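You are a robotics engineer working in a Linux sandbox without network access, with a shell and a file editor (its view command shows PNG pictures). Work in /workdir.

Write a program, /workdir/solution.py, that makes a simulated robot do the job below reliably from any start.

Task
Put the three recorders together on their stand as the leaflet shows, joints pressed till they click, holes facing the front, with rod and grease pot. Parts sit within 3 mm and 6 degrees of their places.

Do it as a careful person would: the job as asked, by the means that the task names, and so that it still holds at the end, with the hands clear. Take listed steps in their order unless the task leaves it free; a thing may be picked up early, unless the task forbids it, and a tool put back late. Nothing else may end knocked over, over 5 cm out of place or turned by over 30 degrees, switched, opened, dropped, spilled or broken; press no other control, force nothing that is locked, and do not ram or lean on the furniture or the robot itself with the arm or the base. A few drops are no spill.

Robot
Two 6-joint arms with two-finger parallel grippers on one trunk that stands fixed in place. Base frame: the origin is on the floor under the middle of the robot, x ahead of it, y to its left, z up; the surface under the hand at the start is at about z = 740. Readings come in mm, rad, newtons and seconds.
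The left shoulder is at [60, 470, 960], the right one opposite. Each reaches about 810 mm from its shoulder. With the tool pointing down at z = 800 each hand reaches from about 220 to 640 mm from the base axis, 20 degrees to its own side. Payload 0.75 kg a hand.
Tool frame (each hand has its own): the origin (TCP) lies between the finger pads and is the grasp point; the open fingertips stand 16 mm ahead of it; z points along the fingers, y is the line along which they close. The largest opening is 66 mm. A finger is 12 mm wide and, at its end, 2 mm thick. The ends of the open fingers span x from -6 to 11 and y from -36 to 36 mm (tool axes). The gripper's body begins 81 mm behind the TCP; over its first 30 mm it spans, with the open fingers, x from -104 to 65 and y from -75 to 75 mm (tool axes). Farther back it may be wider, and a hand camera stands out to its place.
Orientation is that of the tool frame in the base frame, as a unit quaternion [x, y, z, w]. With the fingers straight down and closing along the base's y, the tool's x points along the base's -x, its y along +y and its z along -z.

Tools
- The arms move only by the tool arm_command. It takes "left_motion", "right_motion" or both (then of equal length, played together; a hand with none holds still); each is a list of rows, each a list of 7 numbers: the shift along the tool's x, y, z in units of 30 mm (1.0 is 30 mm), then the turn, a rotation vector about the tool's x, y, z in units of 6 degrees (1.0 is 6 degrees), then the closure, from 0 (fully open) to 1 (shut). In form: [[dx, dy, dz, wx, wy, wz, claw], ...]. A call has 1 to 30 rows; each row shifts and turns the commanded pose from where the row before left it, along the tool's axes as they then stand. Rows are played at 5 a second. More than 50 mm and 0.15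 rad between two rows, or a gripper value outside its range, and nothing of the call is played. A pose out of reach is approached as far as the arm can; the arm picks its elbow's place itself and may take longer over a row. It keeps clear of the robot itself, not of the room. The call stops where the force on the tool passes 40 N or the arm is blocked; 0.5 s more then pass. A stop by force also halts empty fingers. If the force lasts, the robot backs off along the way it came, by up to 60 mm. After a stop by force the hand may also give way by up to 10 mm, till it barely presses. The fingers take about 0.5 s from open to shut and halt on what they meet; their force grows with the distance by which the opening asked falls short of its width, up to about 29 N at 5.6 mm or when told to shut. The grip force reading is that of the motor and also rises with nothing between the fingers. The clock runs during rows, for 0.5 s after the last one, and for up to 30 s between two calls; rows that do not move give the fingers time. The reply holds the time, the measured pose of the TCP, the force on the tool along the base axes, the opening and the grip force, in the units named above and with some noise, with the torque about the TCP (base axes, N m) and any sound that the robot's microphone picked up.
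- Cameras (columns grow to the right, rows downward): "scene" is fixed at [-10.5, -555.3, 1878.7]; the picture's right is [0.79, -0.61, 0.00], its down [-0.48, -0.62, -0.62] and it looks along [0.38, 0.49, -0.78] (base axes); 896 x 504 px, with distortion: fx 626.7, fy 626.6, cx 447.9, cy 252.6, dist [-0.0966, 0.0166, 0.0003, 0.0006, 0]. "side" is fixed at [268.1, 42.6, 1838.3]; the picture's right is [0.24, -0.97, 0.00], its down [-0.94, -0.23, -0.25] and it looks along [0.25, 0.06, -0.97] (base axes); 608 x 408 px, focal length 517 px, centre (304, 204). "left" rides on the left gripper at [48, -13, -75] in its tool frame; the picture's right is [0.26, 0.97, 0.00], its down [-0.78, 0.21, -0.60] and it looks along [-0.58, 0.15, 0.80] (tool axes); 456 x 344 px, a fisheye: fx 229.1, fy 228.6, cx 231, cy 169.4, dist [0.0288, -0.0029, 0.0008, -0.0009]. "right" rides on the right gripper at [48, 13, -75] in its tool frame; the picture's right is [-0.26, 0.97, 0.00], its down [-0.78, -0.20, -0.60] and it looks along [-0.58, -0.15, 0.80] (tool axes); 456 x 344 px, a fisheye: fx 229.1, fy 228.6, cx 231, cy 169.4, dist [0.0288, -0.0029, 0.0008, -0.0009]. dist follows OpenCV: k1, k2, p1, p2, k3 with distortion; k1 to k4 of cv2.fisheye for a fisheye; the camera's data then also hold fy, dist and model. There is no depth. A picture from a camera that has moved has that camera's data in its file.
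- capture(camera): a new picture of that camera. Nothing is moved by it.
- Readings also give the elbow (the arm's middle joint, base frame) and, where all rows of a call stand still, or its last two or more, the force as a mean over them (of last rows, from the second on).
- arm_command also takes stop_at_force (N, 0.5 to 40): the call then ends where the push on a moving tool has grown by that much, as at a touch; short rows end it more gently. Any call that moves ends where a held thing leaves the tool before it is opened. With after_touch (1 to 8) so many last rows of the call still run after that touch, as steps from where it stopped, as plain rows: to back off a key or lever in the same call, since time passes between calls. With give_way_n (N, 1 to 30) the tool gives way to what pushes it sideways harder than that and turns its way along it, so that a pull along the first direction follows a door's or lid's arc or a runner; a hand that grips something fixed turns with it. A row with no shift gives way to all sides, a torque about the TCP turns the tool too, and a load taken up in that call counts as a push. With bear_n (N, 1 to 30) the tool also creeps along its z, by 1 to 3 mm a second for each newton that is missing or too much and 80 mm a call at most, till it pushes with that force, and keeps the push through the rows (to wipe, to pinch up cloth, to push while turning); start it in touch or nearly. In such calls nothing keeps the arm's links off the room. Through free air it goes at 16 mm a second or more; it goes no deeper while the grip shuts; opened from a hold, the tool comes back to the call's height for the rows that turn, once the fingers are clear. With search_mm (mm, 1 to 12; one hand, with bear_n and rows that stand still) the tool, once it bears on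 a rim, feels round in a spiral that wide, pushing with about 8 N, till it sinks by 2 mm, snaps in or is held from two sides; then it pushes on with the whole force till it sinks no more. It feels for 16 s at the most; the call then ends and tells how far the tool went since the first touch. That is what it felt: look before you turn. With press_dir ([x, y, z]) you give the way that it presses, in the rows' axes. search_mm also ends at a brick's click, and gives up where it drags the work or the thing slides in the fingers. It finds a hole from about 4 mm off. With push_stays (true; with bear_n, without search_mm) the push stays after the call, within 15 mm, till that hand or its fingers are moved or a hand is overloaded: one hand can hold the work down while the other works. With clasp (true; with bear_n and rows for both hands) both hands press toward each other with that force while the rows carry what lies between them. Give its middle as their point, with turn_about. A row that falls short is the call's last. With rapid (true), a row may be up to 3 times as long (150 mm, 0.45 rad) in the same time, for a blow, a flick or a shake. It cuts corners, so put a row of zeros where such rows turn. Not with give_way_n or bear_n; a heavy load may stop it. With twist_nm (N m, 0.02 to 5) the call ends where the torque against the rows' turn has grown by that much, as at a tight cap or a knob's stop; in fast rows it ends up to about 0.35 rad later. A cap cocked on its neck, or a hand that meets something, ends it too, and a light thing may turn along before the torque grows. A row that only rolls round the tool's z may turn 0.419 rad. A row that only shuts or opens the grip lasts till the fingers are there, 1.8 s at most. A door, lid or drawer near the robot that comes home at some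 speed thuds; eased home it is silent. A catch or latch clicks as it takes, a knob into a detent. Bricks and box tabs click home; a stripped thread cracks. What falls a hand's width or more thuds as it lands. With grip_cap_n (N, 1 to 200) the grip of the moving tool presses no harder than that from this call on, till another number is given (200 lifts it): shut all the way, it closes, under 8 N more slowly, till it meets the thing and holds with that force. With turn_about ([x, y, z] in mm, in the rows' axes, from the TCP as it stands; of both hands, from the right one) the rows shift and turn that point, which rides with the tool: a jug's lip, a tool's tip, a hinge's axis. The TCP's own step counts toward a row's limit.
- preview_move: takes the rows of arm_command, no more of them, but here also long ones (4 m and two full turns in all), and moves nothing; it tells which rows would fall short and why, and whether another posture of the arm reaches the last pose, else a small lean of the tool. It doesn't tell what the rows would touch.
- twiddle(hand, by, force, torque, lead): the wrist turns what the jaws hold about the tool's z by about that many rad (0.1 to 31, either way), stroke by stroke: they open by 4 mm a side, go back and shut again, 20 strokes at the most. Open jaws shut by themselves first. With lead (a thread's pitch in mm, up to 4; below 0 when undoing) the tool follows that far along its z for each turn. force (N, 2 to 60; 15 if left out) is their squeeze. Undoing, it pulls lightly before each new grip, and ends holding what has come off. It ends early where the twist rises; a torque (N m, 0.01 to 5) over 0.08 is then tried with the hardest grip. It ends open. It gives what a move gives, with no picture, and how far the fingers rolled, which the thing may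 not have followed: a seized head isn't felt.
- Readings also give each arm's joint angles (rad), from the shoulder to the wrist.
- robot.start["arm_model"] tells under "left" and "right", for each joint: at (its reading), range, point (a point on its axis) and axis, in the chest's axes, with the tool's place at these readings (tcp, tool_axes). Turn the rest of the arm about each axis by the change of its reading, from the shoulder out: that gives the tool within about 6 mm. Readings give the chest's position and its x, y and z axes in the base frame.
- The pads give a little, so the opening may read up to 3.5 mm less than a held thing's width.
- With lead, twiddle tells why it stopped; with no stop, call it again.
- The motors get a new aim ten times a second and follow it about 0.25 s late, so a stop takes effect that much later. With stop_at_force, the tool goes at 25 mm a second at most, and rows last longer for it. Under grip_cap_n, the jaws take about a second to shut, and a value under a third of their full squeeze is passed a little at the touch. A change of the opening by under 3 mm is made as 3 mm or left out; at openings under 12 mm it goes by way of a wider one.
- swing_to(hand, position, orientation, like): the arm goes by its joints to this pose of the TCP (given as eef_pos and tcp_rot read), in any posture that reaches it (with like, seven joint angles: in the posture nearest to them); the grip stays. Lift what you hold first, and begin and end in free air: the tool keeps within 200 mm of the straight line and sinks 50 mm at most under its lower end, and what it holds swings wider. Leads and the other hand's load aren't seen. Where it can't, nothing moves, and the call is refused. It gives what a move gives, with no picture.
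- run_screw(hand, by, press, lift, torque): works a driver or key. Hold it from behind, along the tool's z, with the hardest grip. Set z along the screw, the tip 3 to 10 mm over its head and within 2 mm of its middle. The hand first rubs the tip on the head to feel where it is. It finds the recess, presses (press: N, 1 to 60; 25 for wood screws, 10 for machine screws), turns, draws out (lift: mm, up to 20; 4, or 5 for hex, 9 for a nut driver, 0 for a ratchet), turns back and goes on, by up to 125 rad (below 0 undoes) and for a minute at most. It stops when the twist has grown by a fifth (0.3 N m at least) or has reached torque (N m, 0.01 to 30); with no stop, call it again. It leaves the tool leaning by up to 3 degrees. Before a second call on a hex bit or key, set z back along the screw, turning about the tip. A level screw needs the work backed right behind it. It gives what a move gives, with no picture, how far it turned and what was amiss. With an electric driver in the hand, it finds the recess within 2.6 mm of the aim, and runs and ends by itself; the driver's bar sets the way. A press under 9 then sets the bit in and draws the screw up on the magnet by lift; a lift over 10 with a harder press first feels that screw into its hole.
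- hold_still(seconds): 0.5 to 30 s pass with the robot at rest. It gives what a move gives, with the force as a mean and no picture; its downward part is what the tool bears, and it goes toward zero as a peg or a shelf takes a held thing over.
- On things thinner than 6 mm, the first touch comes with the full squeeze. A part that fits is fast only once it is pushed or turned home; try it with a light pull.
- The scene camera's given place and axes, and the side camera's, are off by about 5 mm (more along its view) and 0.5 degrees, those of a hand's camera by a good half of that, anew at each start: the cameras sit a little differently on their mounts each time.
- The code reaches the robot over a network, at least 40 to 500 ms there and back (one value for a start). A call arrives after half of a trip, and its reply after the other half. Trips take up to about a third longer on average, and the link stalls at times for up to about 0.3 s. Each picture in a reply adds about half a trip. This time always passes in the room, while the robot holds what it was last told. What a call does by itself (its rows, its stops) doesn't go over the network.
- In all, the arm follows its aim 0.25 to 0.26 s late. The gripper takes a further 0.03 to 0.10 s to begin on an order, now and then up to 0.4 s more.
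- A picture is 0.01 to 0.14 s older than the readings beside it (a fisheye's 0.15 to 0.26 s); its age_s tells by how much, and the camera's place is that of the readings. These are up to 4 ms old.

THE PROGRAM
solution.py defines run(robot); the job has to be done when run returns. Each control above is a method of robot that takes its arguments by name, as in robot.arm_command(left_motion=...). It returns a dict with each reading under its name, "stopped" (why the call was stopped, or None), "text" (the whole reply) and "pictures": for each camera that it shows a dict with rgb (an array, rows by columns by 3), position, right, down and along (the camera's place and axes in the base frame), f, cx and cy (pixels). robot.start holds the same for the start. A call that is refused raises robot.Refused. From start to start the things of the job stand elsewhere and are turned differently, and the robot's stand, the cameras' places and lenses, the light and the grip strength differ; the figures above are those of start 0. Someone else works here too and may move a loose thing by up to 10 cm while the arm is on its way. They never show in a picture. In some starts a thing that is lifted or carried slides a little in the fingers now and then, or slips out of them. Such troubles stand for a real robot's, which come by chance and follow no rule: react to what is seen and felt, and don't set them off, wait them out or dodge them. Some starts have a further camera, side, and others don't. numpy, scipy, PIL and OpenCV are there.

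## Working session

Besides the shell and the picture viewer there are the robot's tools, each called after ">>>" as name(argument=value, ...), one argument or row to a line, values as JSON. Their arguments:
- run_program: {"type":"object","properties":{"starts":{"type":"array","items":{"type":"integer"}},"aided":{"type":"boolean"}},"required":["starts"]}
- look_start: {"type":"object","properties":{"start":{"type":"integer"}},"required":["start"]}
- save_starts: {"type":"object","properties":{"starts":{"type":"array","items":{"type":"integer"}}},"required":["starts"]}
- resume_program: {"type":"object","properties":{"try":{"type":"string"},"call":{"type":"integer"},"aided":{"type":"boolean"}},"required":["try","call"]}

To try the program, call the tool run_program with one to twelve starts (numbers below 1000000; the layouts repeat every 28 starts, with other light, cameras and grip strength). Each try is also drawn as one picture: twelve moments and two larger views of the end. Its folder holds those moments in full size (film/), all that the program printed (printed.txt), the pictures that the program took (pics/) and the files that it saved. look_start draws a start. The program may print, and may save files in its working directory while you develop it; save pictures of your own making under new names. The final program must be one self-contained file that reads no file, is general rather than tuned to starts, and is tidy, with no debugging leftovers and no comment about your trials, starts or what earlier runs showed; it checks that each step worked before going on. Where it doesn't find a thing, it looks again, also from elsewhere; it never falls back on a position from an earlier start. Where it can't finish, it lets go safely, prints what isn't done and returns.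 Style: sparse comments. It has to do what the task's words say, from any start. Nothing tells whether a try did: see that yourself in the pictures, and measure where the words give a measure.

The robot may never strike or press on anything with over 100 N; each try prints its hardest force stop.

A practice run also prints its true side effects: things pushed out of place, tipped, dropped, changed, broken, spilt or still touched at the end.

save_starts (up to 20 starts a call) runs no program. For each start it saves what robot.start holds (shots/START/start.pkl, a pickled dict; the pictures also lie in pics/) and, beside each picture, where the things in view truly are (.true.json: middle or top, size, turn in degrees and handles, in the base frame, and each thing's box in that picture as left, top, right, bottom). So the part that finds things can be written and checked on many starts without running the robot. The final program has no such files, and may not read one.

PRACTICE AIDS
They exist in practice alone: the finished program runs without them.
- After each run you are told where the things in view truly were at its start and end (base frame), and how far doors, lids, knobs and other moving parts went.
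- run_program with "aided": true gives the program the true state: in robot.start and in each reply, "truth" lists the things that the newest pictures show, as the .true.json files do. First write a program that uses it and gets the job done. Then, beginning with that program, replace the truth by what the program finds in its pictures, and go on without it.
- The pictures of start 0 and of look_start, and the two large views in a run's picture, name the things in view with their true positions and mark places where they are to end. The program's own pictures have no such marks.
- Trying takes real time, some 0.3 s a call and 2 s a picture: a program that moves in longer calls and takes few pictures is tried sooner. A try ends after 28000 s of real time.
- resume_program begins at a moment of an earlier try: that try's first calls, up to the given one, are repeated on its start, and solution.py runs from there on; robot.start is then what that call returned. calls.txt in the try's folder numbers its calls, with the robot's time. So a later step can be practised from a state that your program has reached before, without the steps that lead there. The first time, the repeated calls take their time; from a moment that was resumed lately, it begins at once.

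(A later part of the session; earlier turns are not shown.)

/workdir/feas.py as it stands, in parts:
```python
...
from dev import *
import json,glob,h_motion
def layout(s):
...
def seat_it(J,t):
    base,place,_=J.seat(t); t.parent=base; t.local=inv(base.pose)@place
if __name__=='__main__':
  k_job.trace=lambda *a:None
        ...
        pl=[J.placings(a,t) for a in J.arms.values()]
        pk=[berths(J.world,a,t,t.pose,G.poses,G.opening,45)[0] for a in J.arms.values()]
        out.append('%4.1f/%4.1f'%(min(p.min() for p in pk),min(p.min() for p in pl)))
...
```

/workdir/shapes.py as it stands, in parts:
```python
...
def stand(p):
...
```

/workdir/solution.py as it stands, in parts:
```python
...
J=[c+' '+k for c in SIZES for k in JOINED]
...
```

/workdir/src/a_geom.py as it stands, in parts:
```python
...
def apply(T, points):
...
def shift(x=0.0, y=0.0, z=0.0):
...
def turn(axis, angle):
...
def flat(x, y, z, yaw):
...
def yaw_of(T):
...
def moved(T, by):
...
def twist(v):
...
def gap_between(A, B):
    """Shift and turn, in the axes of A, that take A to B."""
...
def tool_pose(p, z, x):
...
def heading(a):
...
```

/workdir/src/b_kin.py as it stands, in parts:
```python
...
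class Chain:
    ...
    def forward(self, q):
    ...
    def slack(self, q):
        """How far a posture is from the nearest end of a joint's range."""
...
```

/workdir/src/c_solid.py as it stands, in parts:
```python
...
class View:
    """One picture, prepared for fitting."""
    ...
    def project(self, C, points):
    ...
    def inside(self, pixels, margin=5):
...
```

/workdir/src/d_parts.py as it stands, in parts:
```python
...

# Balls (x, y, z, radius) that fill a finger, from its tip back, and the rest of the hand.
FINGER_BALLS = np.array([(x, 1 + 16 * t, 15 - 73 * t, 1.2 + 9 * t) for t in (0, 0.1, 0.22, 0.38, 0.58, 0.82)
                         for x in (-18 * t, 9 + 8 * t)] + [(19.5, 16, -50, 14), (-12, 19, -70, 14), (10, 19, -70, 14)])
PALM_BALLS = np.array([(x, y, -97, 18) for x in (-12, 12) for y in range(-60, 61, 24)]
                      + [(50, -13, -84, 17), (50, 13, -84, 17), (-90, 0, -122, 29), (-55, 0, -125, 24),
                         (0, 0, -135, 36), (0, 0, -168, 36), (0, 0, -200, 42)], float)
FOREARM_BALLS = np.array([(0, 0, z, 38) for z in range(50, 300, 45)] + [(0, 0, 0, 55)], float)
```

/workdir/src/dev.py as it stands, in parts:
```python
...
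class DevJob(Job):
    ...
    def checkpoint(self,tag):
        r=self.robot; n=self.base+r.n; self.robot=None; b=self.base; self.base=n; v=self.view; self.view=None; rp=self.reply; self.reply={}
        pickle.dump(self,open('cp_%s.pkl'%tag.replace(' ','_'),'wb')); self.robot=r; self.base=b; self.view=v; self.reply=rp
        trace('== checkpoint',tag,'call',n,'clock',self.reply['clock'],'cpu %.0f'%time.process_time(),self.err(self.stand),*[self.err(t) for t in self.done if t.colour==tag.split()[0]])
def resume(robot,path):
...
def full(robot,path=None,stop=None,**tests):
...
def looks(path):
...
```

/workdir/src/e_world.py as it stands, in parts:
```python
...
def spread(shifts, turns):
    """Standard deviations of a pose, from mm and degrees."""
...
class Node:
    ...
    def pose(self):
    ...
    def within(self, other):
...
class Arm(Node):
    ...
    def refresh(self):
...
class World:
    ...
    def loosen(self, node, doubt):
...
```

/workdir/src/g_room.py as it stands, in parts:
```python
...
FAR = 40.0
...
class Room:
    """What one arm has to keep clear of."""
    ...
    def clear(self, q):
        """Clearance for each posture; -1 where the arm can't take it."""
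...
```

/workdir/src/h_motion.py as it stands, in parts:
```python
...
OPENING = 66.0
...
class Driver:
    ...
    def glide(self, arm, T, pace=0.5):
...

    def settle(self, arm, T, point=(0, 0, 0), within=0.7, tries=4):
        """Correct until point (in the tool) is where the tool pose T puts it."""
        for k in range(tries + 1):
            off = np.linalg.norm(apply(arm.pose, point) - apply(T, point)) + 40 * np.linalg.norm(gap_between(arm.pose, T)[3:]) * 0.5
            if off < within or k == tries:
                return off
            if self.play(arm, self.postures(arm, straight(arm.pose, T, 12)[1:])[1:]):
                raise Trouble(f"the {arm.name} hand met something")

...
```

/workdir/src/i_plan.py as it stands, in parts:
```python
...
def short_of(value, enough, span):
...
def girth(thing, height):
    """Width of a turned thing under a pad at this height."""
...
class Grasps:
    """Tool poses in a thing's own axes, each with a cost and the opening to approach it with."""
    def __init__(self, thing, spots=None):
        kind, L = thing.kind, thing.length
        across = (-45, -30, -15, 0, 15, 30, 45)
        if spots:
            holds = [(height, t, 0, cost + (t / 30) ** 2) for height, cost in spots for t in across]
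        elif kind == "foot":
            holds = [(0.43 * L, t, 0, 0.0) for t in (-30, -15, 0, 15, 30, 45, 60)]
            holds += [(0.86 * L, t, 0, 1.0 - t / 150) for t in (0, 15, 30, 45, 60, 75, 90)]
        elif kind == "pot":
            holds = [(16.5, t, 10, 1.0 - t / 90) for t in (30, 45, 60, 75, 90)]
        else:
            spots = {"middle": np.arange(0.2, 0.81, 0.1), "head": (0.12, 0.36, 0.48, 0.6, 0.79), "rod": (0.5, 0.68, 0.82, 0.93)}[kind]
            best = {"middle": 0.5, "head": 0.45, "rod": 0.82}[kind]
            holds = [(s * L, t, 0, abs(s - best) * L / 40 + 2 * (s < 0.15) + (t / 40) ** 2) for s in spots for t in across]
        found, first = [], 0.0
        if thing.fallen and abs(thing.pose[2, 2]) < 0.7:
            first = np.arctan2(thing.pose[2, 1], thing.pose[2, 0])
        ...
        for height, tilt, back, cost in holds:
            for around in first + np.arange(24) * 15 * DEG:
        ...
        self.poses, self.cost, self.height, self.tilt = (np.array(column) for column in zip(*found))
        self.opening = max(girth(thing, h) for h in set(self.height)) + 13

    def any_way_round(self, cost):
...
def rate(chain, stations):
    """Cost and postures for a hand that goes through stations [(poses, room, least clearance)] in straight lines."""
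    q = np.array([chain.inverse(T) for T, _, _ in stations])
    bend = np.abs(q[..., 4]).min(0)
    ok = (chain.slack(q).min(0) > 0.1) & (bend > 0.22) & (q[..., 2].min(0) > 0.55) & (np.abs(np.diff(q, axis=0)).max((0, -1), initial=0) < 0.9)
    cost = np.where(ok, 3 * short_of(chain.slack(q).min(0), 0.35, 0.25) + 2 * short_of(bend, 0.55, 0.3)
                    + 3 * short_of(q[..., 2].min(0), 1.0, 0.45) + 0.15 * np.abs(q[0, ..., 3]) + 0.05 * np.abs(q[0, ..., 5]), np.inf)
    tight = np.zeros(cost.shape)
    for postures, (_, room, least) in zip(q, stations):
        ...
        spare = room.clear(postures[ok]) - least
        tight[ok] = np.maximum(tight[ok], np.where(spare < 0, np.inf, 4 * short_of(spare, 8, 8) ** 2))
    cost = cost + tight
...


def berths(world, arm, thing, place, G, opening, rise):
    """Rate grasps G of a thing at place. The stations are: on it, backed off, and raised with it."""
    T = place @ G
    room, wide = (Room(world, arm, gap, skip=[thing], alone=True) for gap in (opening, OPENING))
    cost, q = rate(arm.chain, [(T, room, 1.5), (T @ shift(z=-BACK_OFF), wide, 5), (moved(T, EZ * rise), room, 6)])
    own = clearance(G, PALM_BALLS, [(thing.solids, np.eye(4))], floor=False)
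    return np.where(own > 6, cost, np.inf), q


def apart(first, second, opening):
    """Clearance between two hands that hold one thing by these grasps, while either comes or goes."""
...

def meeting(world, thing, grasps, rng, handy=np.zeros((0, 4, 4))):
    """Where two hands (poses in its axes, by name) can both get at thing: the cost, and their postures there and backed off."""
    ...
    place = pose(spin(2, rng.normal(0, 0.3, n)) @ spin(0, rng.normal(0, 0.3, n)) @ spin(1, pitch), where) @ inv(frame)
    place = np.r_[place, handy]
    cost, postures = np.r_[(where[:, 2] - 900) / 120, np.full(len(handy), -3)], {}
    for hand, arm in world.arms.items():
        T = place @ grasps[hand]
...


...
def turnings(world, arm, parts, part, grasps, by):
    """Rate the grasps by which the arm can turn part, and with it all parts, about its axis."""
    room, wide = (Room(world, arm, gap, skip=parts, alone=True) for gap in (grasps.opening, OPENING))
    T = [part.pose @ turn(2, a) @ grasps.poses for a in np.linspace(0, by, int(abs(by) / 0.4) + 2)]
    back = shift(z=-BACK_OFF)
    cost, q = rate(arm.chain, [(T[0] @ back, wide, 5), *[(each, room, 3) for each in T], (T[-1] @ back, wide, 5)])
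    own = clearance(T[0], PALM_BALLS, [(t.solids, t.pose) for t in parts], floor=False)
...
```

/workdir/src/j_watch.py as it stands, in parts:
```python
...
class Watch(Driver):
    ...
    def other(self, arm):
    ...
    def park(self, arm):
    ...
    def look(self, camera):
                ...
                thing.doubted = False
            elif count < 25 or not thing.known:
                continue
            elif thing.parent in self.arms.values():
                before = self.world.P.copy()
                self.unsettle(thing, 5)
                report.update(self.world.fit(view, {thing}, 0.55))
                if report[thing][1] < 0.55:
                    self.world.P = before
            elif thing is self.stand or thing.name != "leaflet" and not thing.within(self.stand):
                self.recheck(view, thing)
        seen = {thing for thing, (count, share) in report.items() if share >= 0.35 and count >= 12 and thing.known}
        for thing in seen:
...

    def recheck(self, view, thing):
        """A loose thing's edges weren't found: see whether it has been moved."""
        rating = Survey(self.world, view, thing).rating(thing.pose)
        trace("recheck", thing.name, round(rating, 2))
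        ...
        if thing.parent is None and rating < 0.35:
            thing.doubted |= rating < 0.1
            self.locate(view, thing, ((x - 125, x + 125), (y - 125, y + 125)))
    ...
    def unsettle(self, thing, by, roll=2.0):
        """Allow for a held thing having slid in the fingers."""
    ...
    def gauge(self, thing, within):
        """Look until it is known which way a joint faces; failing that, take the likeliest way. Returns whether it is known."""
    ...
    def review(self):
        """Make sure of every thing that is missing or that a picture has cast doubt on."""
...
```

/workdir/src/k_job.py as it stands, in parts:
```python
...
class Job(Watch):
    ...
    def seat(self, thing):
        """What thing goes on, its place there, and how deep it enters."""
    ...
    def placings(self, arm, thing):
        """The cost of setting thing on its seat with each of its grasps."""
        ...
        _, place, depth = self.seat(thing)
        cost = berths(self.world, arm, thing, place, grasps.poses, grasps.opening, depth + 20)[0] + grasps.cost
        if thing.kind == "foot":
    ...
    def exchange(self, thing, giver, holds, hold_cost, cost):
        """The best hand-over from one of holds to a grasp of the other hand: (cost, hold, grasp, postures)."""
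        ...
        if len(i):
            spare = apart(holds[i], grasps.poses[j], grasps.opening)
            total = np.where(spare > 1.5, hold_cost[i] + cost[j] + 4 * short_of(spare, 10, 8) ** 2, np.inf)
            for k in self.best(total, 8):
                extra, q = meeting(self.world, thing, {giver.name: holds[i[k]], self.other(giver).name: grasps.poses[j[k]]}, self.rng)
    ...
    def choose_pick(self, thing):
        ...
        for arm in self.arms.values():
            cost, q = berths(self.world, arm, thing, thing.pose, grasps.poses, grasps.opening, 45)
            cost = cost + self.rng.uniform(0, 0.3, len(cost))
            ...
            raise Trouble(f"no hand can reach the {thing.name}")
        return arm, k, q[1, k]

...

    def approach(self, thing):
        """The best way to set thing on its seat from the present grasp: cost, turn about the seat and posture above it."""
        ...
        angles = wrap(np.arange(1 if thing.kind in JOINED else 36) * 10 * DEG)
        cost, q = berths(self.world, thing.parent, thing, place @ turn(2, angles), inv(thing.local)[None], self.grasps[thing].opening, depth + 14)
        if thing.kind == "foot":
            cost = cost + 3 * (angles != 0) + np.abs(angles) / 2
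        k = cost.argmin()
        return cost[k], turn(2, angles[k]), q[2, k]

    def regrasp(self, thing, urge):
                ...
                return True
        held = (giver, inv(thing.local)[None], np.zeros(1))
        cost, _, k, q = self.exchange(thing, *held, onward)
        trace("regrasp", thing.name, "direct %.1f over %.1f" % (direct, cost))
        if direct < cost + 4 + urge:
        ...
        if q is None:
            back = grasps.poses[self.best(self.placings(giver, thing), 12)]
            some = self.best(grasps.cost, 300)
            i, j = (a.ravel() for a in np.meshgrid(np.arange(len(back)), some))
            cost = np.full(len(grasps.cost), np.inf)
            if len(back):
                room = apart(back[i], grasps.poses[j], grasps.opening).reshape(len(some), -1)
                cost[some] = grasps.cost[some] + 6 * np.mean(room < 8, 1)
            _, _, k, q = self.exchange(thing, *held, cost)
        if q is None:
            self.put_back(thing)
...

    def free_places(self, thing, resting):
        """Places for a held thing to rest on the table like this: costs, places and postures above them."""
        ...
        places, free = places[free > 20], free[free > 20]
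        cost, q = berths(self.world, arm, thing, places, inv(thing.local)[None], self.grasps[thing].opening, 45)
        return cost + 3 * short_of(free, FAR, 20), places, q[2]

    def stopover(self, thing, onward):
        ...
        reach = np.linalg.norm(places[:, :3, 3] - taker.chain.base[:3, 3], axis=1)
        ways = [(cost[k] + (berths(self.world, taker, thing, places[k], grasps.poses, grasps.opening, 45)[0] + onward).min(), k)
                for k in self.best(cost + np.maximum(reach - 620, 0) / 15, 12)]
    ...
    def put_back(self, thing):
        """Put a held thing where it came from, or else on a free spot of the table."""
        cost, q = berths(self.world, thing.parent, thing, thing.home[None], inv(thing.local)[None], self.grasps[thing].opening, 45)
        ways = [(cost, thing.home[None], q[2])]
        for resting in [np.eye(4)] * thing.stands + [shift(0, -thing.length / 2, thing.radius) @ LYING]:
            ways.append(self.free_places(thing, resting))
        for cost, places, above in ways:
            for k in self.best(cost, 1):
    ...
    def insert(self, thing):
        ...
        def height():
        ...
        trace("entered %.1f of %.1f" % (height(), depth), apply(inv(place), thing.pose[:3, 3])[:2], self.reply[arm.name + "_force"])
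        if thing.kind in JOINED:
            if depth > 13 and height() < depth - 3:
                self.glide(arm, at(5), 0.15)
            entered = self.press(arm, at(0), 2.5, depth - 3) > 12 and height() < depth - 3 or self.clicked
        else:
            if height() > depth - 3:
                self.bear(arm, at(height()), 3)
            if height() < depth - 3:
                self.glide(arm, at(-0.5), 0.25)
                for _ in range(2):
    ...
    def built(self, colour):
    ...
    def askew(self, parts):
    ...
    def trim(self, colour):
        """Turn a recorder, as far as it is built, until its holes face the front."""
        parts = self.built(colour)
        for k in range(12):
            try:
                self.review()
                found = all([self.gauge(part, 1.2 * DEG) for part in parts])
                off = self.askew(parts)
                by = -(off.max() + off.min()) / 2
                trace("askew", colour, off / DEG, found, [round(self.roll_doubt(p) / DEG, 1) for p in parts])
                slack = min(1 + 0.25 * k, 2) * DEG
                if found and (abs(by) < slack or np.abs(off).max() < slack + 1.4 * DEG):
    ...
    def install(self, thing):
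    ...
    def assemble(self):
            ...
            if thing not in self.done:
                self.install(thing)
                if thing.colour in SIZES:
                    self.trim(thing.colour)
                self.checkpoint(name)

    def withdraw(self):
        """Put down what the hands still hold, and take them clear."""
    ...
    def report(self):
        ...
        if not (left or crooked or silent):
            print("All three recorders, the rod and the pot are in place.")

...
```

```bash
cd /workdir; python3 - <<'E'
import re
def sub(f,a,b,n=1):
    p='src/'+f+'.py'; s=open(p).read(); assert s.count(a)>=1,(f,a); assert n==0 or s.count(a)==n,(f,a,s.count(a)); open(p,'w').write(s.replace(a,b))
sub('d_parts','''# Balls (x, y, z, radius) that fill a finger, from its tip back, and the rest of the hand.
FINGER_BALLS = np.array([(x, 1 + 16 * t, 15 - 73 * t, 1.2 + 9 * t) for t in (0, 0.1, 0.22, 0.38, 0.58, 0.82)
                         for x in (-18 * t, 9 + 8 * t)] + [(19.5, 16, -50, 14), (-12, 19, -70, 14), (10, 19, -70, 14)])
''','''# Balls (x, y, z, radius) that fill a finger, from its tip back, and the rest of the hand.
FINGER_BALLS = np.array([(x, 1.4 + 14 * t, 15 - 73 * t, 1.8 + 9 * t) for t in (0, 0.09, 0.2) for x in (-0.7 - 16 * t, 9.2 + 4 * t)]
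                        + [(x, y, 15 - 73 * t, 4) for t in (0.33, 0.48, 0.63) for x in (1.5 - 24 * t, 7 + 14 * t) for y in (3.3 + 6 * t, 28 * t)]
                        + [(x, y, z, 7) for z, x in ((-45, -15.5), (-59, -20)) for y in (12, 1 - 0.38 * z)]
                        + [(19.5, 16, -48, 14), (-14, 18, -73, 14), (10, 18, -73, 14)])
''')
sub('i_plan','''            spots = {"middle": np.arange(0.2, 0.81, 0.1), "head": (0.12, 0.36, 0.48, 0.6, 0.79), "rod": (0.5, 0.68, 0.82, 0.93)}[kind]
            best = {"middle": 0.5, "head": 0.45, "rod": 0.82}[kind]
            holds = [(s * L, t, 0, abs(s - best) * L / 40 + 2 * (s < 0.15) + (t / 40) ** 2) for s in spots for t in across]
''','''            spots = {"middle": np.arange(0.2, 0.81, 0.1), "head": (0.12, 0.36, 0.5, 0.6, 0.79), "rod": (0.5, 0.68, 0.82, 0.93)}[kind]
            best = {"middle": 0.5, "head": 0.45, "rod": 0.82}[kind]
            holds = [(s * L, t, 0, abs(s - best) * L / 40 + 2 * (s < 0.15) + (t / 40) ** 2) for s in spots for t in across]
            if kind == "head":
                holds += [(0.5 * L, t, 5, 0.6 + (t / 40) ** 2) for t in across[1:-1]] + [(0.79 * L, t, 0, 3.0) for t in (65, 90)]
''')
sub('i_plan','''        self.opening = max(girth(thing, h) for h in set(self.height)) + 13
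''','''        girths = [girth(thing, h) for h in set(self.height)]
        self.pinch, self.opening = min(girths) - 2, max(girths) + 13
''')
sub('i_plan','''(q[..., 2].min(0) > 0.55) & (np.abs(np.diff(q, axis=0)).max((0, -1), initial=0) < 0.9)
    cost = np.where(ok, 3 * short_of(chain.slack(q).min(0), 0.35, 0.25) + 2 * short_of(bend, 0.55, 0.3)
                    + 3 * short_of(q[..., 2].min(0), 1.0, 0.45) + 0.15 * np.abs(q[0, ..., 3]) + 0.05 * np.abs(q[0, ..., 5]), np.inf)
''','''(elbow > 0.42) & (np.abs(np.diff(q, axis=0)).max((0, -1), initial=0) < 0.9)
    cost = np.where(ok, 3 * short_of(slack, 0.35, 0.25) + 2 * short_of(bend, 0.55, 0.3) + 3 * short_of(elbow, 1.0, 0.45)
                    + 4 * short_of(elbow, 0.6, 0.18) + 0.15 * np.abs(q[0, ..., 3]) + 0.05 * np.abs(q[0, ..., 5]), np.inf)
''')
sub('i_plan','''    bend = np.abs(q[..., 4]).min(0)
    ok = (chain.slack(q).min(0) > 0.1) &''','''    bend, slack, elbow = np.abs(q[..., 4]).min(0), chain.slack(q).min(0), q[..., 2].min(0)
    ok = (slack > 0.1) &''')
sub('i_plan','''np.where(spare < 0, np.inf, 4 * short_of(spare, 8, 8) ** 2))''','''np.where(spare < 0, np.inf, 4 * short_of(spare, 8, 8) ** 2 + short_of(spare, 2, 1)))''')
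sub('i_plan','''def berths(world, arm, thing, place, G, opening, rise):
    """Rate grasps G of a thing at place. The stations are: on it, backed off, and raised with it."""
    T = place @ G
    room, wide = (Room(world, arm, gap, skip=[thing], alone=True) for gap in (opening, OPENING))
    cost, q = rate(arm.chain, [(T, room, 1.5), (T @ shift(z=-BACK_OFF), wide, 5), (moved(T, EZ * rise), room, 6)])
''','''def berths(world, arm, thing, place, grasps, rise=45, G=None):
    """Rate a thing's grasps (or the tool poses G) at place. The stations are: backed off, open, shut, and raised with it."""
    G = grasps.poses if G is None else G
    T = place @ G
    shut, ajar, wide = (Room(world, arm, gap, skip=[thing], alone=True) for gap in (grasps.pinch, grasps.opening, OPENING))
    cost, q = rate(arm.chain, [(T @ shift(z=-BACK_OFF), wide, 4), (T, ajar, 1), (T, shut, 0.5), (moved(T, EZ * rise), shut, 5)])
''')
sub('i_plan','''def meeting(world, thing, grasps, rng, handy=np.zeros((0, 4, 4))):''','''def meeting(world, thing, grasps, rng):''')
sub('i_plan','''    place = np.r_[place, handy]
    cost, postures = np.r_[(where[:, 2] - 900) / 120, np.full(len(handy), -3)], {}
''','''    cost, postures = (where[:, 2] - 900) / 120, {}
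''')
sub('i_plan','''    room, wide = (Room(world, arm, gap, skip=parts, alone=True) for gap in (grasps.opening, OPENING))
''','''    shut, ajar, wide = (Room(world, arm, gap, skip=parts, alone=True) for gap in (grasps.pinch, grasps.opening, OPENING))
''')
sub('i_plan','''[(T[0] @ back, wide, 5), *[(each, room, 3) for each in T], (T[-1] @ back, wide, 5)])''','''[(T[0] @ back, wide, 4), (T[0], ajar, 2), *[(each, shut, 2) for each in T],
                               (T[-1], ajar, 2), (T[-1] @ back, wide, 4)])''')
sub('i_plan','''def meeting(''','''def crowding(first, second, opening):
    spare = apart(first, second, opening)
    return np.where(spare > 1, 5 * short_of(spare, 10, 8) ** 2, np.inf)


def meeting(''')
K='k_job'
sub(K,'''berths(self.world, arm, thing, place, grasps.poses, grasps.opening, depth + 20)''','''berths(self.world, arm, thing, place, grasps, depth + 20)''')
sub(K,'''            spare = apart(holds[i], grasps.poses[j], grasps.opening)
            total = np.where(spare > 1.5, hold_cost[i] + cost[j] + 4 * short_of(spare, 10, 8) ** 2, np.inf)
''','''            total = hold_cost[i] + cost[j] + crowding(holds[i], grasps.poses[j], grasps.opening)
''')
sub(K,'''berths(self.world, arm, thing, thing.pose, grasps.poses, grasps.opening, 45)''','''berths(self.world, arm, thing, thing.pose, grasps)''')
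sub(K,'return arm, k, q[1, k]','return arm, k, q[0, k]')
sub(K,'''        cost, q = berths(self.world, thing.parent, thing, place @ turn(2, angles), inv(thing.local)[None], self.grasps[thing].opening, depth + 14)
''','''        cost, above = self.drop_offs(thing, place @ turn(2, angles), depth + 14)
''')
sub(K,'return cost[k], turn(2, angles[k]), q[2, k]','return cost[k], turn(2, angles[k]), above[k]')
sub(K,'''    def approach(self, thing):''','''    def drop_offs(self, thing, places, rise=45):
        """The cost of setting a held thing at each of the places, and the postures above them."""
        cost, q = berths(self.world, thing.parent, thing, places, self.grasps[thing], rise, inv(thing.local)[None])
        return cost, q[-1]

    def approach(self, thing):''')
sub(K,'''            back = grasps.poses[self.best(self.placings(giver, thing), 12)]
            some = self.best(grasps.cost, 300)
            i, j = (a.ravel() for a in np.meshgrid(np.arange(len(back)), some))
            cost = np.full(len(grasps.cost), np.inf)
            if len(back):
                room = apart(back[i], grasps.poses[j], grasps.opening).reshape(len(some), -1)
                cost[some] = grasps.cost[some] + 6 * np.mean(room < 8, 1)
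            _, _, k, q = self.exchange(thing, *held, cost)
        if q is None:''','''            k, q = self.detour(thing)
        if q is None:''')
sub(K,'''        held = (giver, inv(thing.local)[None], np.zeros(1))
        cost, _, k, q = self.exchange(thing, *held, onward)
''','''        cost, _, k, q = self.exchange(thing, giver, inv(thing.local)[None], np.zeros(1), onward)
''')
sub(K,'''    def free_places(''','''    def detour(self, thing):
        """A hand-over after which the giver can take thing back by a better grasp: the grasp and the postures."""
        grasps, giver, held = self.grasps[thing], thing.parent, inv(thing.local)[None]
        placing = self.placings(giver, thing)
        cost = grasps.cost + crowding(np.repeat(held, len(placing), 0), grasps.poses, grasps.opening)
        back, some = self.best(placing, 20), self.best(cost + self.rng.uniform(0, 4, len(cost)), 400)
        if not (len(back) and len(some)):
            return None, None
        i, j = (a.ravel() for a in np.meshgrid(back, some))
        onward = np.full(len(cost), np.inf)
        onward[some] = (placing[i] + 2 * crowding(grasps.poses[i], grasps.poses[j], grasps.opening)).reshape(len(some), -1).min(1)
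        for _ in range(8):
            _, _, k, q = self.exchange(thing, giver, held, np.zeros(1), grasps.cost + onward)
            if q is None or self.exchange(thing, self.other(giver), grasps.poses[k][None], np.zeros(1), placing)[3]:
                return k, q
            onward[k] = np.inf
        return None, None

    def free_places(''')
sub(K,'''        cost, q = berths(self.world, arm, thing, places, inv(thing.local)[None], self.grasps[thing].opening, 45)
        return cost + 3 * short_of(free, FAR, 20), places, q[2]
''','''        cost, above = self.drop_offs(thing, places)
        return cost + 3 * short_of(free, FAR, 20), places, above
''')
sub(K,'''berths(self.world, taker, thing, places[k], grasps.poses, grasps.opening, 45)''','''berths(self.world, taker, thing, places[k], grasps)''')
sub(K,'''        cost, q = berths(self.world, thing.parent, thing, thing.home[None], inv(thing.local)[None], self.grasps[thing].opening, 45)
        ways = [(cost, thing.home[None], q[2])]
        for resting in [np.eye(4)] * thing.stands + [shift(0, -thing.length / 2, thing.radius) @ LYING]:
            ways.append(self.free_places(thing, resting))
''','''        cost, above = self.drop_offs(thing, thing.home[None])
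        ways = [(cost, thing.home[None], above)]
        lying = [shift(0, -thing.length / 2, z) @ LYING for z in (thing.radius, 15, 20) if z >= thing.radius]
        for resting in [np.eye(4)] * thing.stands + lying + [np.eye(4)] * (thing.kind == "head"):
            ways.append(self.free_places(thing, resting))
''')
sub(K,'''        parts = self.built(colour)
        for k in range(12):
            try:
                self.review()
                found = all([self.gauge(part, 1.2 * DEG) for part in parts])
''','''        parts = self.built(colour)
        self.world.loosen(parts[0], spread((0.3, 0.3, 0), (0, 0, 8)))
        for k in range(12):
            try:
                self.review()
                for part in sorted(parts, key=lambda part: part.kind != "middle"):
                    self.gauge(part, (1.2 if part is parts[-1] else 1.6) * DEG)
                found = max(map(self.roll_doubt, parts)) < 4 * DEG
''')
sub(K,'''                self.install(thing)
                if thing.colour in SIZES:
                    self.trim(thing.colour)
                self.checkpoint(name)
''','''                if thing.kind in JOINED:
                    self.trim(thing.colour)
                self.install(thing)
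                if thing.kind == "foot" and (thing.belief is not None or abs(self.askew([thing])[0]) > 10 * DEG):
                    self.trim(thing.colour)
                self.checkpoint(name)
        for colour in SIZES:
            self.trim(colour)
''')
sub('h_motion','''    def settle(self, arm, T, point=(0, 0, 0), within=0.7, tries=4):''','''    def settle(self, arm, T, point=(0, 0, 0), within=0.7, tries=7):''')
sub('h_motion','''+ 40 * np.linalg.norm(gap_between(arm.pose, T)[3:]) * 0.5
            if off < within or k == tries:''','''+ 20 * np.linalg.norm(gap_between(arm.pose, T)[3:])
            if off < within + 0.25 * k or k == tries:''')
W='j_watch'
sub(W,'''            elif count < 25 or not thing.known:
                continue
            elif thing.parent in self.arms.values():
                before = self.world.P.copy()
                self.unsettle(thing, 5)
                report.update(self.world.fit(view, {thing}, 0.55))
                if report[thing][1] < 0.55:
                    self.world.P = before
            elif thing is self.stand or thing.name != "leaflet" and not thing.within(self.stand):
                self.recheck(view, thing)
''','''            elif count >= 25 and thing.known and thing.name != "leaflet" and (thing is self.stand or not thing.within(self.stand)):
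                report[thing] = self.refit(view, thing)
                if report[thing][1] < 0.35 and not any(thing.within(arm) for arm in self.arms.values()):
                    self.recheck(view, thing, share)
''')
sub(W,'''    def recheck(self, view, thing):
        """A loose thing's edges weren't found: see whether it has been moved."""
''','''    def refit(self, view, thing):
        """A thing's edges weren't found: see whether it has slid a little."""
        before = self.world.P.copy()
        if thing.parent in self.arms.values():
            self.unsettle(thing, 5)
        else:
            self.world.loosen(thing, spread((2.5, 2.5, 0), (0, 0, 1)) if thing.pose[2, 2] > 0.9 else spread((0.7, 0.7, 3), 0.5))
        count, share = self.world.fit(view, {thing}, 0.55).get(thing, (0, 0))
        if share < 0.55:
            self.world.P = before
        return count, share * (share >= 0.55)

    def recheck(self, view, thing, share):
        """A loose thing's edges weren't found nearby either: see whether it has been moved."""
''')
sub(W,'thing.doubted |= rating < 0.1','thing.doubted |= rating < 0.1 and share < 0.22')
E
cat > sim.py <<'E'
"""Kinematic dry run of the planning on saved layouts."""
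from feas import *
import h_motion,i_plan,j_watch
out=[]
def note(*w): out.append(' '.join(str(x) for x in w))
for m in (k_job,j_watch,h_motion): m.trace=note
k_job.print=j_watch.print=lambda *w: note('!!',*w)
class Sim(Job):
    focus=None; between=None
    def put_q(self,arm,q):
        arm.q=np.array(q); arm.read=arm.nominal.forward(arm.q); arm.refresh()
    def follow(self,arm,path,pace=1): self.put_q(arm,path[-1]); self.moves+=1
    def play(self,arm,postures,swing=False): self.put_q(arm,postures[-1])
    def bear(self,arm,T,more): pass
    def relax(self,arm): pass
    def press(self,arm,T,give,rim=0): self.glide(arm,T); self.heard.append('snap'); return 20
    def grip(self,arm,gap): arm.gap=gap if gap else self.between; arm.closure=1-gap/66
    def close_in(self,arm,thing,grasps,k,before):
        self.between=girth(thing,grasps.height[k])-3; super().close_in(arm,thing,grasps,k,before)
    def hold(self,arm,thing):
        super().hold(arm,thing); r=self.noise
        thing.local=twist(r.normal(size=6)*spread((1.3,0,1.3),(0,1.5,0)))@thing.local@turn(2,r.normal()*6*DEG*(thing.kind in JOINED))
    def look(self,camera):
        self.looks+=1; P=self.world.P; keep={t.at.stop-1:P[t.at.stop-1,t.at.stop-1] for t in self.things.values() if t.colour in SIZES and t.name!=self.focus}
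        if self.focus:
            t=self.things[self.focus]
            if t.within(self.stand): keep={k:v for k,v in keep.items() if not any(p.at.stop-1==k and t.within(p) for p in self.things.values())}
        P[:]=0
        for k,v in keep.items(): P[k,k]=v
        return set(self.things.values())
    def face_round(self,v): pass
    def checkpoint(self,name): note('==',name)
def dry(s,seedno=0):
    J0,T=layout(s); J=Sim(J0.robot); J.world=J0.world; J.things,J.arms,J.stand=J0.things,J0.arms,J0.stand
    J.rng=np.random.default_rng(seedno); J.noise=np.random.default_rng(seedno+100); J.moves=J.looks=0
    for a in J.arms.values(): a.trim=np.eye(4); J.put_q(a,a.q)
    if seedno: J.stand.local=J.stand.local@flat(*J.noise.normal(0,(3,3,0,DEG)))
    out.clear(); t0=time.process_time()
    try:
        for a in J.arms.values(): J.park(a)
        J.assemble()
    except Trouble as e: note('!!',e)
    J.withdraw(); J.report()
    open('v/sim_%d.txt'%s,'w').write('\n'.join(out)+'\n')
    takes=[];cur=0
    for l in out:
        if l.startswith('took'): cur+=1
        if l.startswith('=='): takes.append(cur); cur=0
    print(s,'yaw %4.0f'%(yaw_of(J.stand.pose)/DEG),''.join(map(str,takes)),cur,'shows',sum(l.startswith('show') for l in out),'looks',J.looks,'cpu %.0f'%(time.process_time()-t0),[l[3:] for l in out if l.startswith('!!') and 'All three' not in l][:6],flush=True)
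if __name__=='__main__':
    for a in sys.argv[1:]: dry(*map(int,a.split(':')))
E
export OMP_NUM_THREADS=1 OPENBLAS_NUM_THREADS=1; (python3 sim.py 4 17 &  python3 sim.py 12 0; wait)
```

```text
Traceback (most recent call last):
  File "/workdir/sim.py", line 51, in <module>
    for a in sys.argv[1:]: dry(*map(int,a.split(':')))
                           ~~~^^^^^^^^^^^^^^^^^^^^^^^^
  File "/workdir/sim.py", line 41, in dry
    J.assemble()
    ~~~~~~~~~~^^
  File "/workdir/src/k_job.py", line 483, in assemble
    self.install(thing)
    ~~~~~~~~~~~~^^^^^^^
  File "/workdir/src/k_job.py", line 470, in install
    self.insert(thing)
    ~~~~~~~~~~~^^^^^^^
  File "/workdir/src/k_job.py", line 308, in insert
    arm, place = thing.parent, self.line_up(thing)
                               ~~~~~~~~~~~~^^^^^^^
  File "/workdir/src/k_job.py", line 303, in line_up
    self.observe(thing, base, mouth)
    ~~~~~~~~~~~~^^^^^^^^^^^^^^^^^^^^
  File "/workdir/src/k_job.py", line 263, in observe
    left = np.trace(np.linalg.inv(np.linalg.inv(prior) + across[:, :, None] * across[:, None]), axis1=1, axis2=2)
                                  ~~~~~~~~~~~~~^^^^^^^
numpy.linalg.LinAlgError: Singular matrix
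Traceback (most recent call last):
  File "/workdir/sim.py", line 51, in <module>
    for a in sys.argv[1:]: dry(*map(int,a.split(':')))
                           ~~~^^^^^^^^^^^^^^^^^^^^^^^^
  File "/workdir/sim.py", line 41, in dry
    J.assemble()
    ~~~~~~~~~~^^
  File "/workdir/src/k_job.py", line 483, in assemble
    self.install(thing)
    ~~~~~~~~~~~~^^^^^^^
  File "/workdir/src/k_job.py", line 470, in install
    self.insert(thing)
    ~~~~~~~~~~~^^^^^^^
  File "/workdir/src/k_job.py", line 308, in insert
    arm, place = thing.parent, self.line_up(thing)
                               ~~~~~~~~~~~~^^^^^^^
  File "/workdir/src/k_job.py", line 303, in line_up
    self.observe(thing, base, mouth)
    ~~~~~~~~~~~~^^^^^^^^^^^^^^^^^^^^
  File "/workdir/src/k_job.py", line 263, in observe
    left = np.trace(np.linalg.inv(np.linalg.inv(prior) + across[:, :, None] * across[:, None]), axis1=1, axis2=2)
                                  ~~~~~~~~~~~~~^^^^^^^
numpy.linalg.LinAlgError: Singular matrix
```

```bash
cd /workdir; sed -i 's/        P\[:\]=0/        P[:]=np.eye(len(P))*1e-9/' sim.py; export OMP_NUM_THREADS=1 OPENBLAS_NUM_THREADS=1; (python3 sim.py 4 17 2>&1 | tail -5 &  python3 sim.py 12 0 2>&1 | tail -5; wait)
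```

```text
4 yaw   14 21213222333 0 shows 4 looks 162 cpu 60 []
17 yaw   30 211 12 shows 0 looks 98 cpu 26 ['gave up on the pot', 'Not in place: pot, black middle, cream middle, brown middle, rod, black head, cream head, brown head']
12 yaw  -33 21253222311 0 shows 2 looks 162 cpu 59 []
0 yaw -101 21212221111 0 shows 2 looks 121 cpu 67 ['no clear way for the right arm']
```

```bash
cd /workdir; awk '/== brown foot/{f=1} f' v/sim_17.txt | head -12;  awk '/== brown foot/{f=1} /== pot/{f=0} f' v/sim_12.txt | grep -v "^creep\|^doubt"; grep -B6 -A4 "no clear" v/sim_0.txt; grep "face" v/sim_0.txt | cut -c1-70 | head -70
```

```text
== brown foot
ways l 9.3 l 7.0 r inf r inf
took pot left h 16 tilt 90 off 0.0 gap 26.8 of 29.8
relay pot direct inf over inf
regrasp pot direct inf over inf
ways l 9.2 l 7.0 r inf r inf
took pot left h 16 tilt 90 off 0.0 gap 26.8 of 29.8
relay pot direct inf over inf
regrasp pot direct inf over inf
ways l 9.2 l 7.1 r inf r inf
took pot left h 16 tilt 90 off 0.0 gap 26.8 of 29.8
relay pot direct inf over inf
== brown foot
ways l inf l 7.6 r inf r inf
took pot left h 16 tilt 60 off 0.0 gap 26.8 of 29.8
relay pot direct inf over inf
regrasp pot direct inf over inf
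ways l inf l 7.6 r inf r inf
took pot left h 16 tilt 60 off 0.0 gap 26.8 of 29.8
relay pot direct inf over inf
regrasp pot direct inf over inf
ways l inf l 7.6 r inf r inf
took pot left h 16 tilt 60 off 0.0 gap 26.8 of 29.8
relay pot direct inf over inf
regrasp pot direct inf over inf
ways l inf l 7.6 r inf r inf
took pot left h 16 tilt 75 off 0.0 gap 26.8 of 29.8
relay pot direct inf over inf
regrasp pot direct inf over inf
ways l inf l 7.5 r inf r inf
took pot left h 16 tilt 60 off 0.0 gap 26.8 of 29.8
entered 0.0 of 6.0 [0. 0.] [-0.2, 0.2, 0.1]
lowered -0.5 [-0.2, 0.2, 0.1]
lowered -0.5 [0.0, -0.5, 0.5]
== black foot
ways l 1.0 l 7.0 r inf r inf
took cream foot left h 62 tilt 90 off 0.0 gap 23.9 of 26.9
face cream foot 0.38 right [172.  12.  11.]
doubt [0.02 0.02] roll 0.0
!! no clear way for the right arm
face cream foot 0.50 right [158.  19.   0.]
doubt [0.02 0.02] roll 0.0
doubt [0.02 0.02] roll 0.0
creep 0.0 0.0 10.0 [0.0, -0.5, 0.5]
face black foot 0.00 right [154. 100.   4.]
face cream foot 0.38 right [172.  12.  11.]
face cream foot 0.50 right [158.  19.   0.]
face brown foot 0.37 right [193.  27.   9.]
face black foot 0.96 left [96. -2. 11.]
face black middle 0.00 right [137. 101.   7.]
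face cream foot 1.07 left [100.   1.   1.]
face cream middle 0.49 right [136.  16.  18.]
face brown foot 1.17 left [131.   1.   1.]
face brown middle 0.30 right [186.  26.   3.]
face black middle 0.99 left [ 79. -13.  21.]
face black head 0.25 right [184.  16.  47.]
face black head 0.31 right [184.  14.  36.]
face black head 0.00 right [155.  31.  29.]
face black head 0.23 right [179.  16.  47.]
face black head 0.31 right [180.  14.  41.]
face cream middle 1.03 left [108.   7.  21.]
face cream head 0.00 right [167.  34.  18.]
face cream head 0.00 right [156.  33.  29.]
face cream head 0.00 right [178.  40.  19.]
face cream head 0.00 right [148.  35.  11.]
face cream head 0.00 right [139.  41.  16.]
face brown middle 1.22 left [121.  -9.   4.]
face brown head 0.00 right [186.  71.   6.]
face brown head 0.00 right [181.  86.  15.]
face brown head 0.00 right [183.  66.   1.]
face brown head 0.00 right [173.  58.   7.]
face brown head 0.00 right [174.  81.   1.]
face black middle 0.94 left [88.  7. 29.]
face black head 1.09 left [98.  2. 20.]
face cream middle 1.06 left [110.  -5.   3.]
face cream head 1.09 left [111.  11.   3.]
face brown middle 1.22 left [123.  -7.   5.]
face brown head 1.17 left [111.   7.   9.]
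```

```bash
cd /workdir; export OMP_NUM_THREADS=1 OPENBLAS_NUM_THREADS=1; sed -i 's/berths(J.world,a,t,t.pose,G.poses,G.opening,45)/berths(J.world,a,t,t.pose,G)/' feas.py; cat > t.py <<'E'
from feas import *
k_job.trace=lambda *a:None
for s in map(int,sys.argv[1:]):
    J,T=layout(s)
    for n in ORDER:
        t=J.things[n]
        if n=='pot': break
        seat_it(J,t)
    G=Grasps(t); place=J.seat(t)[1]; print(s,place[:3,3].round(),round(yaw_of(place)/DEG))
    for a in J.arms.values():
      for tilt in (20,30,38,45,52,60,68,75,82,90):
        P=[]
        for around in np.arange(72)*5*DEG:
            out=heading(around)*np.cos(tilt*DEG)+EZ*np.sin(tilt*DEG)
            for side in (1,-1): P.append(tool_pose(EZ*18,-out,side*np.cross(heading(around+np.pi/2),out))@shift(-PAD_X,0,-10))
        P=np.array(P); c,q=berths(J.world,a,t,place,G,26,P); k=c.argmin()
        pk=berths(J.world,a,t,t.pose,G,45,P)[0]
        if np.isfinite(c[k]): print('  ',a.name,tilt,'%.1f'%c[k],'az',k//2*5,'side',k%2,'elbow %.2f'%q[2,k,2],'n',np.isfinite(c).sum(),'pick %.1f %.1f'%(pk[0::2].min(),pk[1::2].min()))
E
python3 t.py 12 17 4 1
```

```text
12 [628. 105. 764.] -33
   left 52 7.4 az 150 side 1 elbow 0.93 n 1 pick 1.1 0.2
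17 [583.  61. 764.] 30
   left 30 4.3 az 80 side 0 elbow 1.24 n 1 pick 0.4 inf
   left 38 7.2 az 80 side 0 elbow 1.18 n 1 pick 0.1 inf
   left 45 6.4 az 75 side 0 elbow 1.02 n 2 pick 0.2 0.1
   left 52 4.3 az 80 side 0 elbow 0.98 n 7 pick 0.2 0.1
   left 60 6.1 az 80 side 0 elbow 0.79 n 6 pick 0.2 0.0
   left 68 10.7 az 130 side 1 elbow 0.70 n 1 pick 0.2 0.0
4 [639. 222. 764.] 14
   left 52 7.1 az 150 side 1 elbow 1.39 n 2 pick 0.2 0.2
   left 60 9.1 az 85 side 0 elbow 0.75 n 2 pick 0.2 0.1
   left 68 2.1 az 160 side 1 elbow 1.03 n 14 pick 0.1 0.1
   left 75 4.4 az 160 side 1 elbow 0.82 n 24 pick 0.0 0.1
1 [513.  88. 764.] -29
   left 20 5.1 az 230 side 0 elbow 1.16 n 2 pick inf inf
   left 30 4.6 az 230 side 0 elbow 1.18 n 2 pick 0.3 inf
   left 38 4.8 az 235 side 0 elbow 1.07 n 3 pick 0.3 inf
   left 45 3.9 az 240 side 1 elbow 0.95 n 7 pick 0.3 0.2
   left 52 3.4 az 230 side 0 elbow 1.12 n 8 pick 0.2 0.2
   left 60 3.3 az 230 side 0 elbow 1.06 n 12 pick 0.2 0.2
   left 68 1.7 az 165 side 0 elbow 1.29 n 24 pick 0.1 0.1
   left 75 1.4 az 170 side 0 elbow 1.13 n 40 pick 0.0 0.1
   left 82 2.3 az 150 side 1 elbow 0.96 n 46 pick 0.0 0.1
   left 90 6.5 az 155 side 1 elbow 0.65 n 64 pick 1.2 1.2
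   right 30 6.6 az 240 side 0 elbow 1.00 n 2 pick inf inf
   right 38 7.5 az 240 side 0 elbow 0.89 n 4 pick inf inf
   right 45 7.8 az 265 side 1 elbow 0.89 n 7 pick inf inf
```

```bash
cd /workdir; ls -la v | head -50; ls runs/00[1-7]*/ | head -60
```

```text
total 17336
drwxr-xr-x  2 agent agent    4096 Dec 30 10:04 .
drwxr-xr-x 10 agent agent    4096 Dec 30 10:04 ..
-rw-r--r--  1 agent agent 1585431 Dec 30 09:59 a.png
-rw-r--r--  1 agent agent  151615 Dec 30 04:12 b.png
-rw-r--r--  1 agent agent 1182164 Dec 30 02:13 left0.png
-rw-r--r--  1 agent agent 4696831 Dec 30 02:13 mont0.png
-rw-r--r--  1 agent agent 4741524 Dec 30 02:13 mont1.png
-rw-r--r--  1 agent agent 1142979 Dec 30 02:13 right0.png
-rw-r--r--  1 agent agent 2238153 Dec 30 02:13 scene0.png
-rw-r--r--  1 agent agent 1956221 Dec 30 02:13 side0.png
-rw-r--r--  1 agent agent    6428 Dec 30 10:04 sim_0.txt
-rw-r--r--  1 agent agent    6930 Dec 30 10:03 sim_12.txt
-rw-r--r--  1 agent agent    3130 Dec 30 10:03 sim_17.txt
-rw-r--r--  1 agent agent    6842 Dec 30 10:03 sim_4.txt
runs/003_start13/:
pics

runs/004_start0/:
calls.txt
film
film.png
pics
printed.txt
solution.py

runs/005_start0/:
calls.txt
film
film.png
log.pkl
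pics
printed.txt
solution.py

runs/006_start1/:
calls.txt
film
film.png
log.pkl
pics
printed.txt
solution.py

runs/006_start2/:
calls.txt
film
film.png
log.pkl
pics
printed.txt
solution.py

runs/006_start9/:
calls.txt
film
film.png
log.pkl
pics
printed.txt
solution.py

runs/007_start22/:
calls.txt
film
film.png
log.pkl
pics
printed.txt
solution.py
```

```bash
cd /workdir; export OMP_NUM_THREADS=1; cat > t.py <<'E'
import sys,glob; sys.path.insert(0,'/workdir/src')
from dev import *
best=[]
U,V=np.meshgrid(np.linspace(0,1,1400),np.linspace(0,1,1000))
def sheet(U,V): return np.stack([-210+420*U,54-150*V,264-263*V],-1)
for run in ('020_start5','020_start4','016_start0'):
  for l in looks('runs/'+run):
    if 'leaflet' not in l['poses'] or l['camera'] not in HANDS: continue
    v=View(l['camera'],l['picture']); P=apply(l['poses']['leaflet'],sheet(U[::100,::100],V[::100,::100]))
    px=v.project(l['C'],P); ins=v.inside(px).all()
    if ins and not l['held']:
        best.append((cv2.contourArea(np.float32([px[0,0],px[0,-1],px[-1,-1],px[-1,0]]))*(px[...,1].max()<200),run,l['n'],v,l['C'],l['poses']['leaflet']))
        best.sort(key=lambda b:-b[0]); best=best[:3]
ims=[]
for a,run,n,v,C,T in best[:1]:
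    print(a,run,n); px=v.project(C,apply(T,sheet(U,V))).astype(np.float32)
    ims.append(cv2.remap(v.rgb.astype(np.uint8),px[...,0],px[...,1],cv2.INTER_CUBIC))
cv2.imwrite('v/a.png',cv2.resize(ims[0],None,fx=0.75,fy=0.75)[...,::-1])
E
python3 t.py; ls runs/003_start13/pics runs/004_start0/pics | head -40
```

```text
28715.465273374637 020_start5 436
runs/003_start13/pics:
000_left.json
000_left.png
000_right.json
000_right.png
000_scene.json
000_scene.png
000_side.json
000_side.png

runs/004_start0/pics:
000_left.json
000_left.png
000_right.json
000_right.png
000_scene.json
000_scene.png
000_side.json
000_side.png
016_left.json
016_left.png
019_left.json
019_left.png
021_scene.json
021_scene.png
023_left.json
023_left.png
024_scene.json
024_scene.png
```

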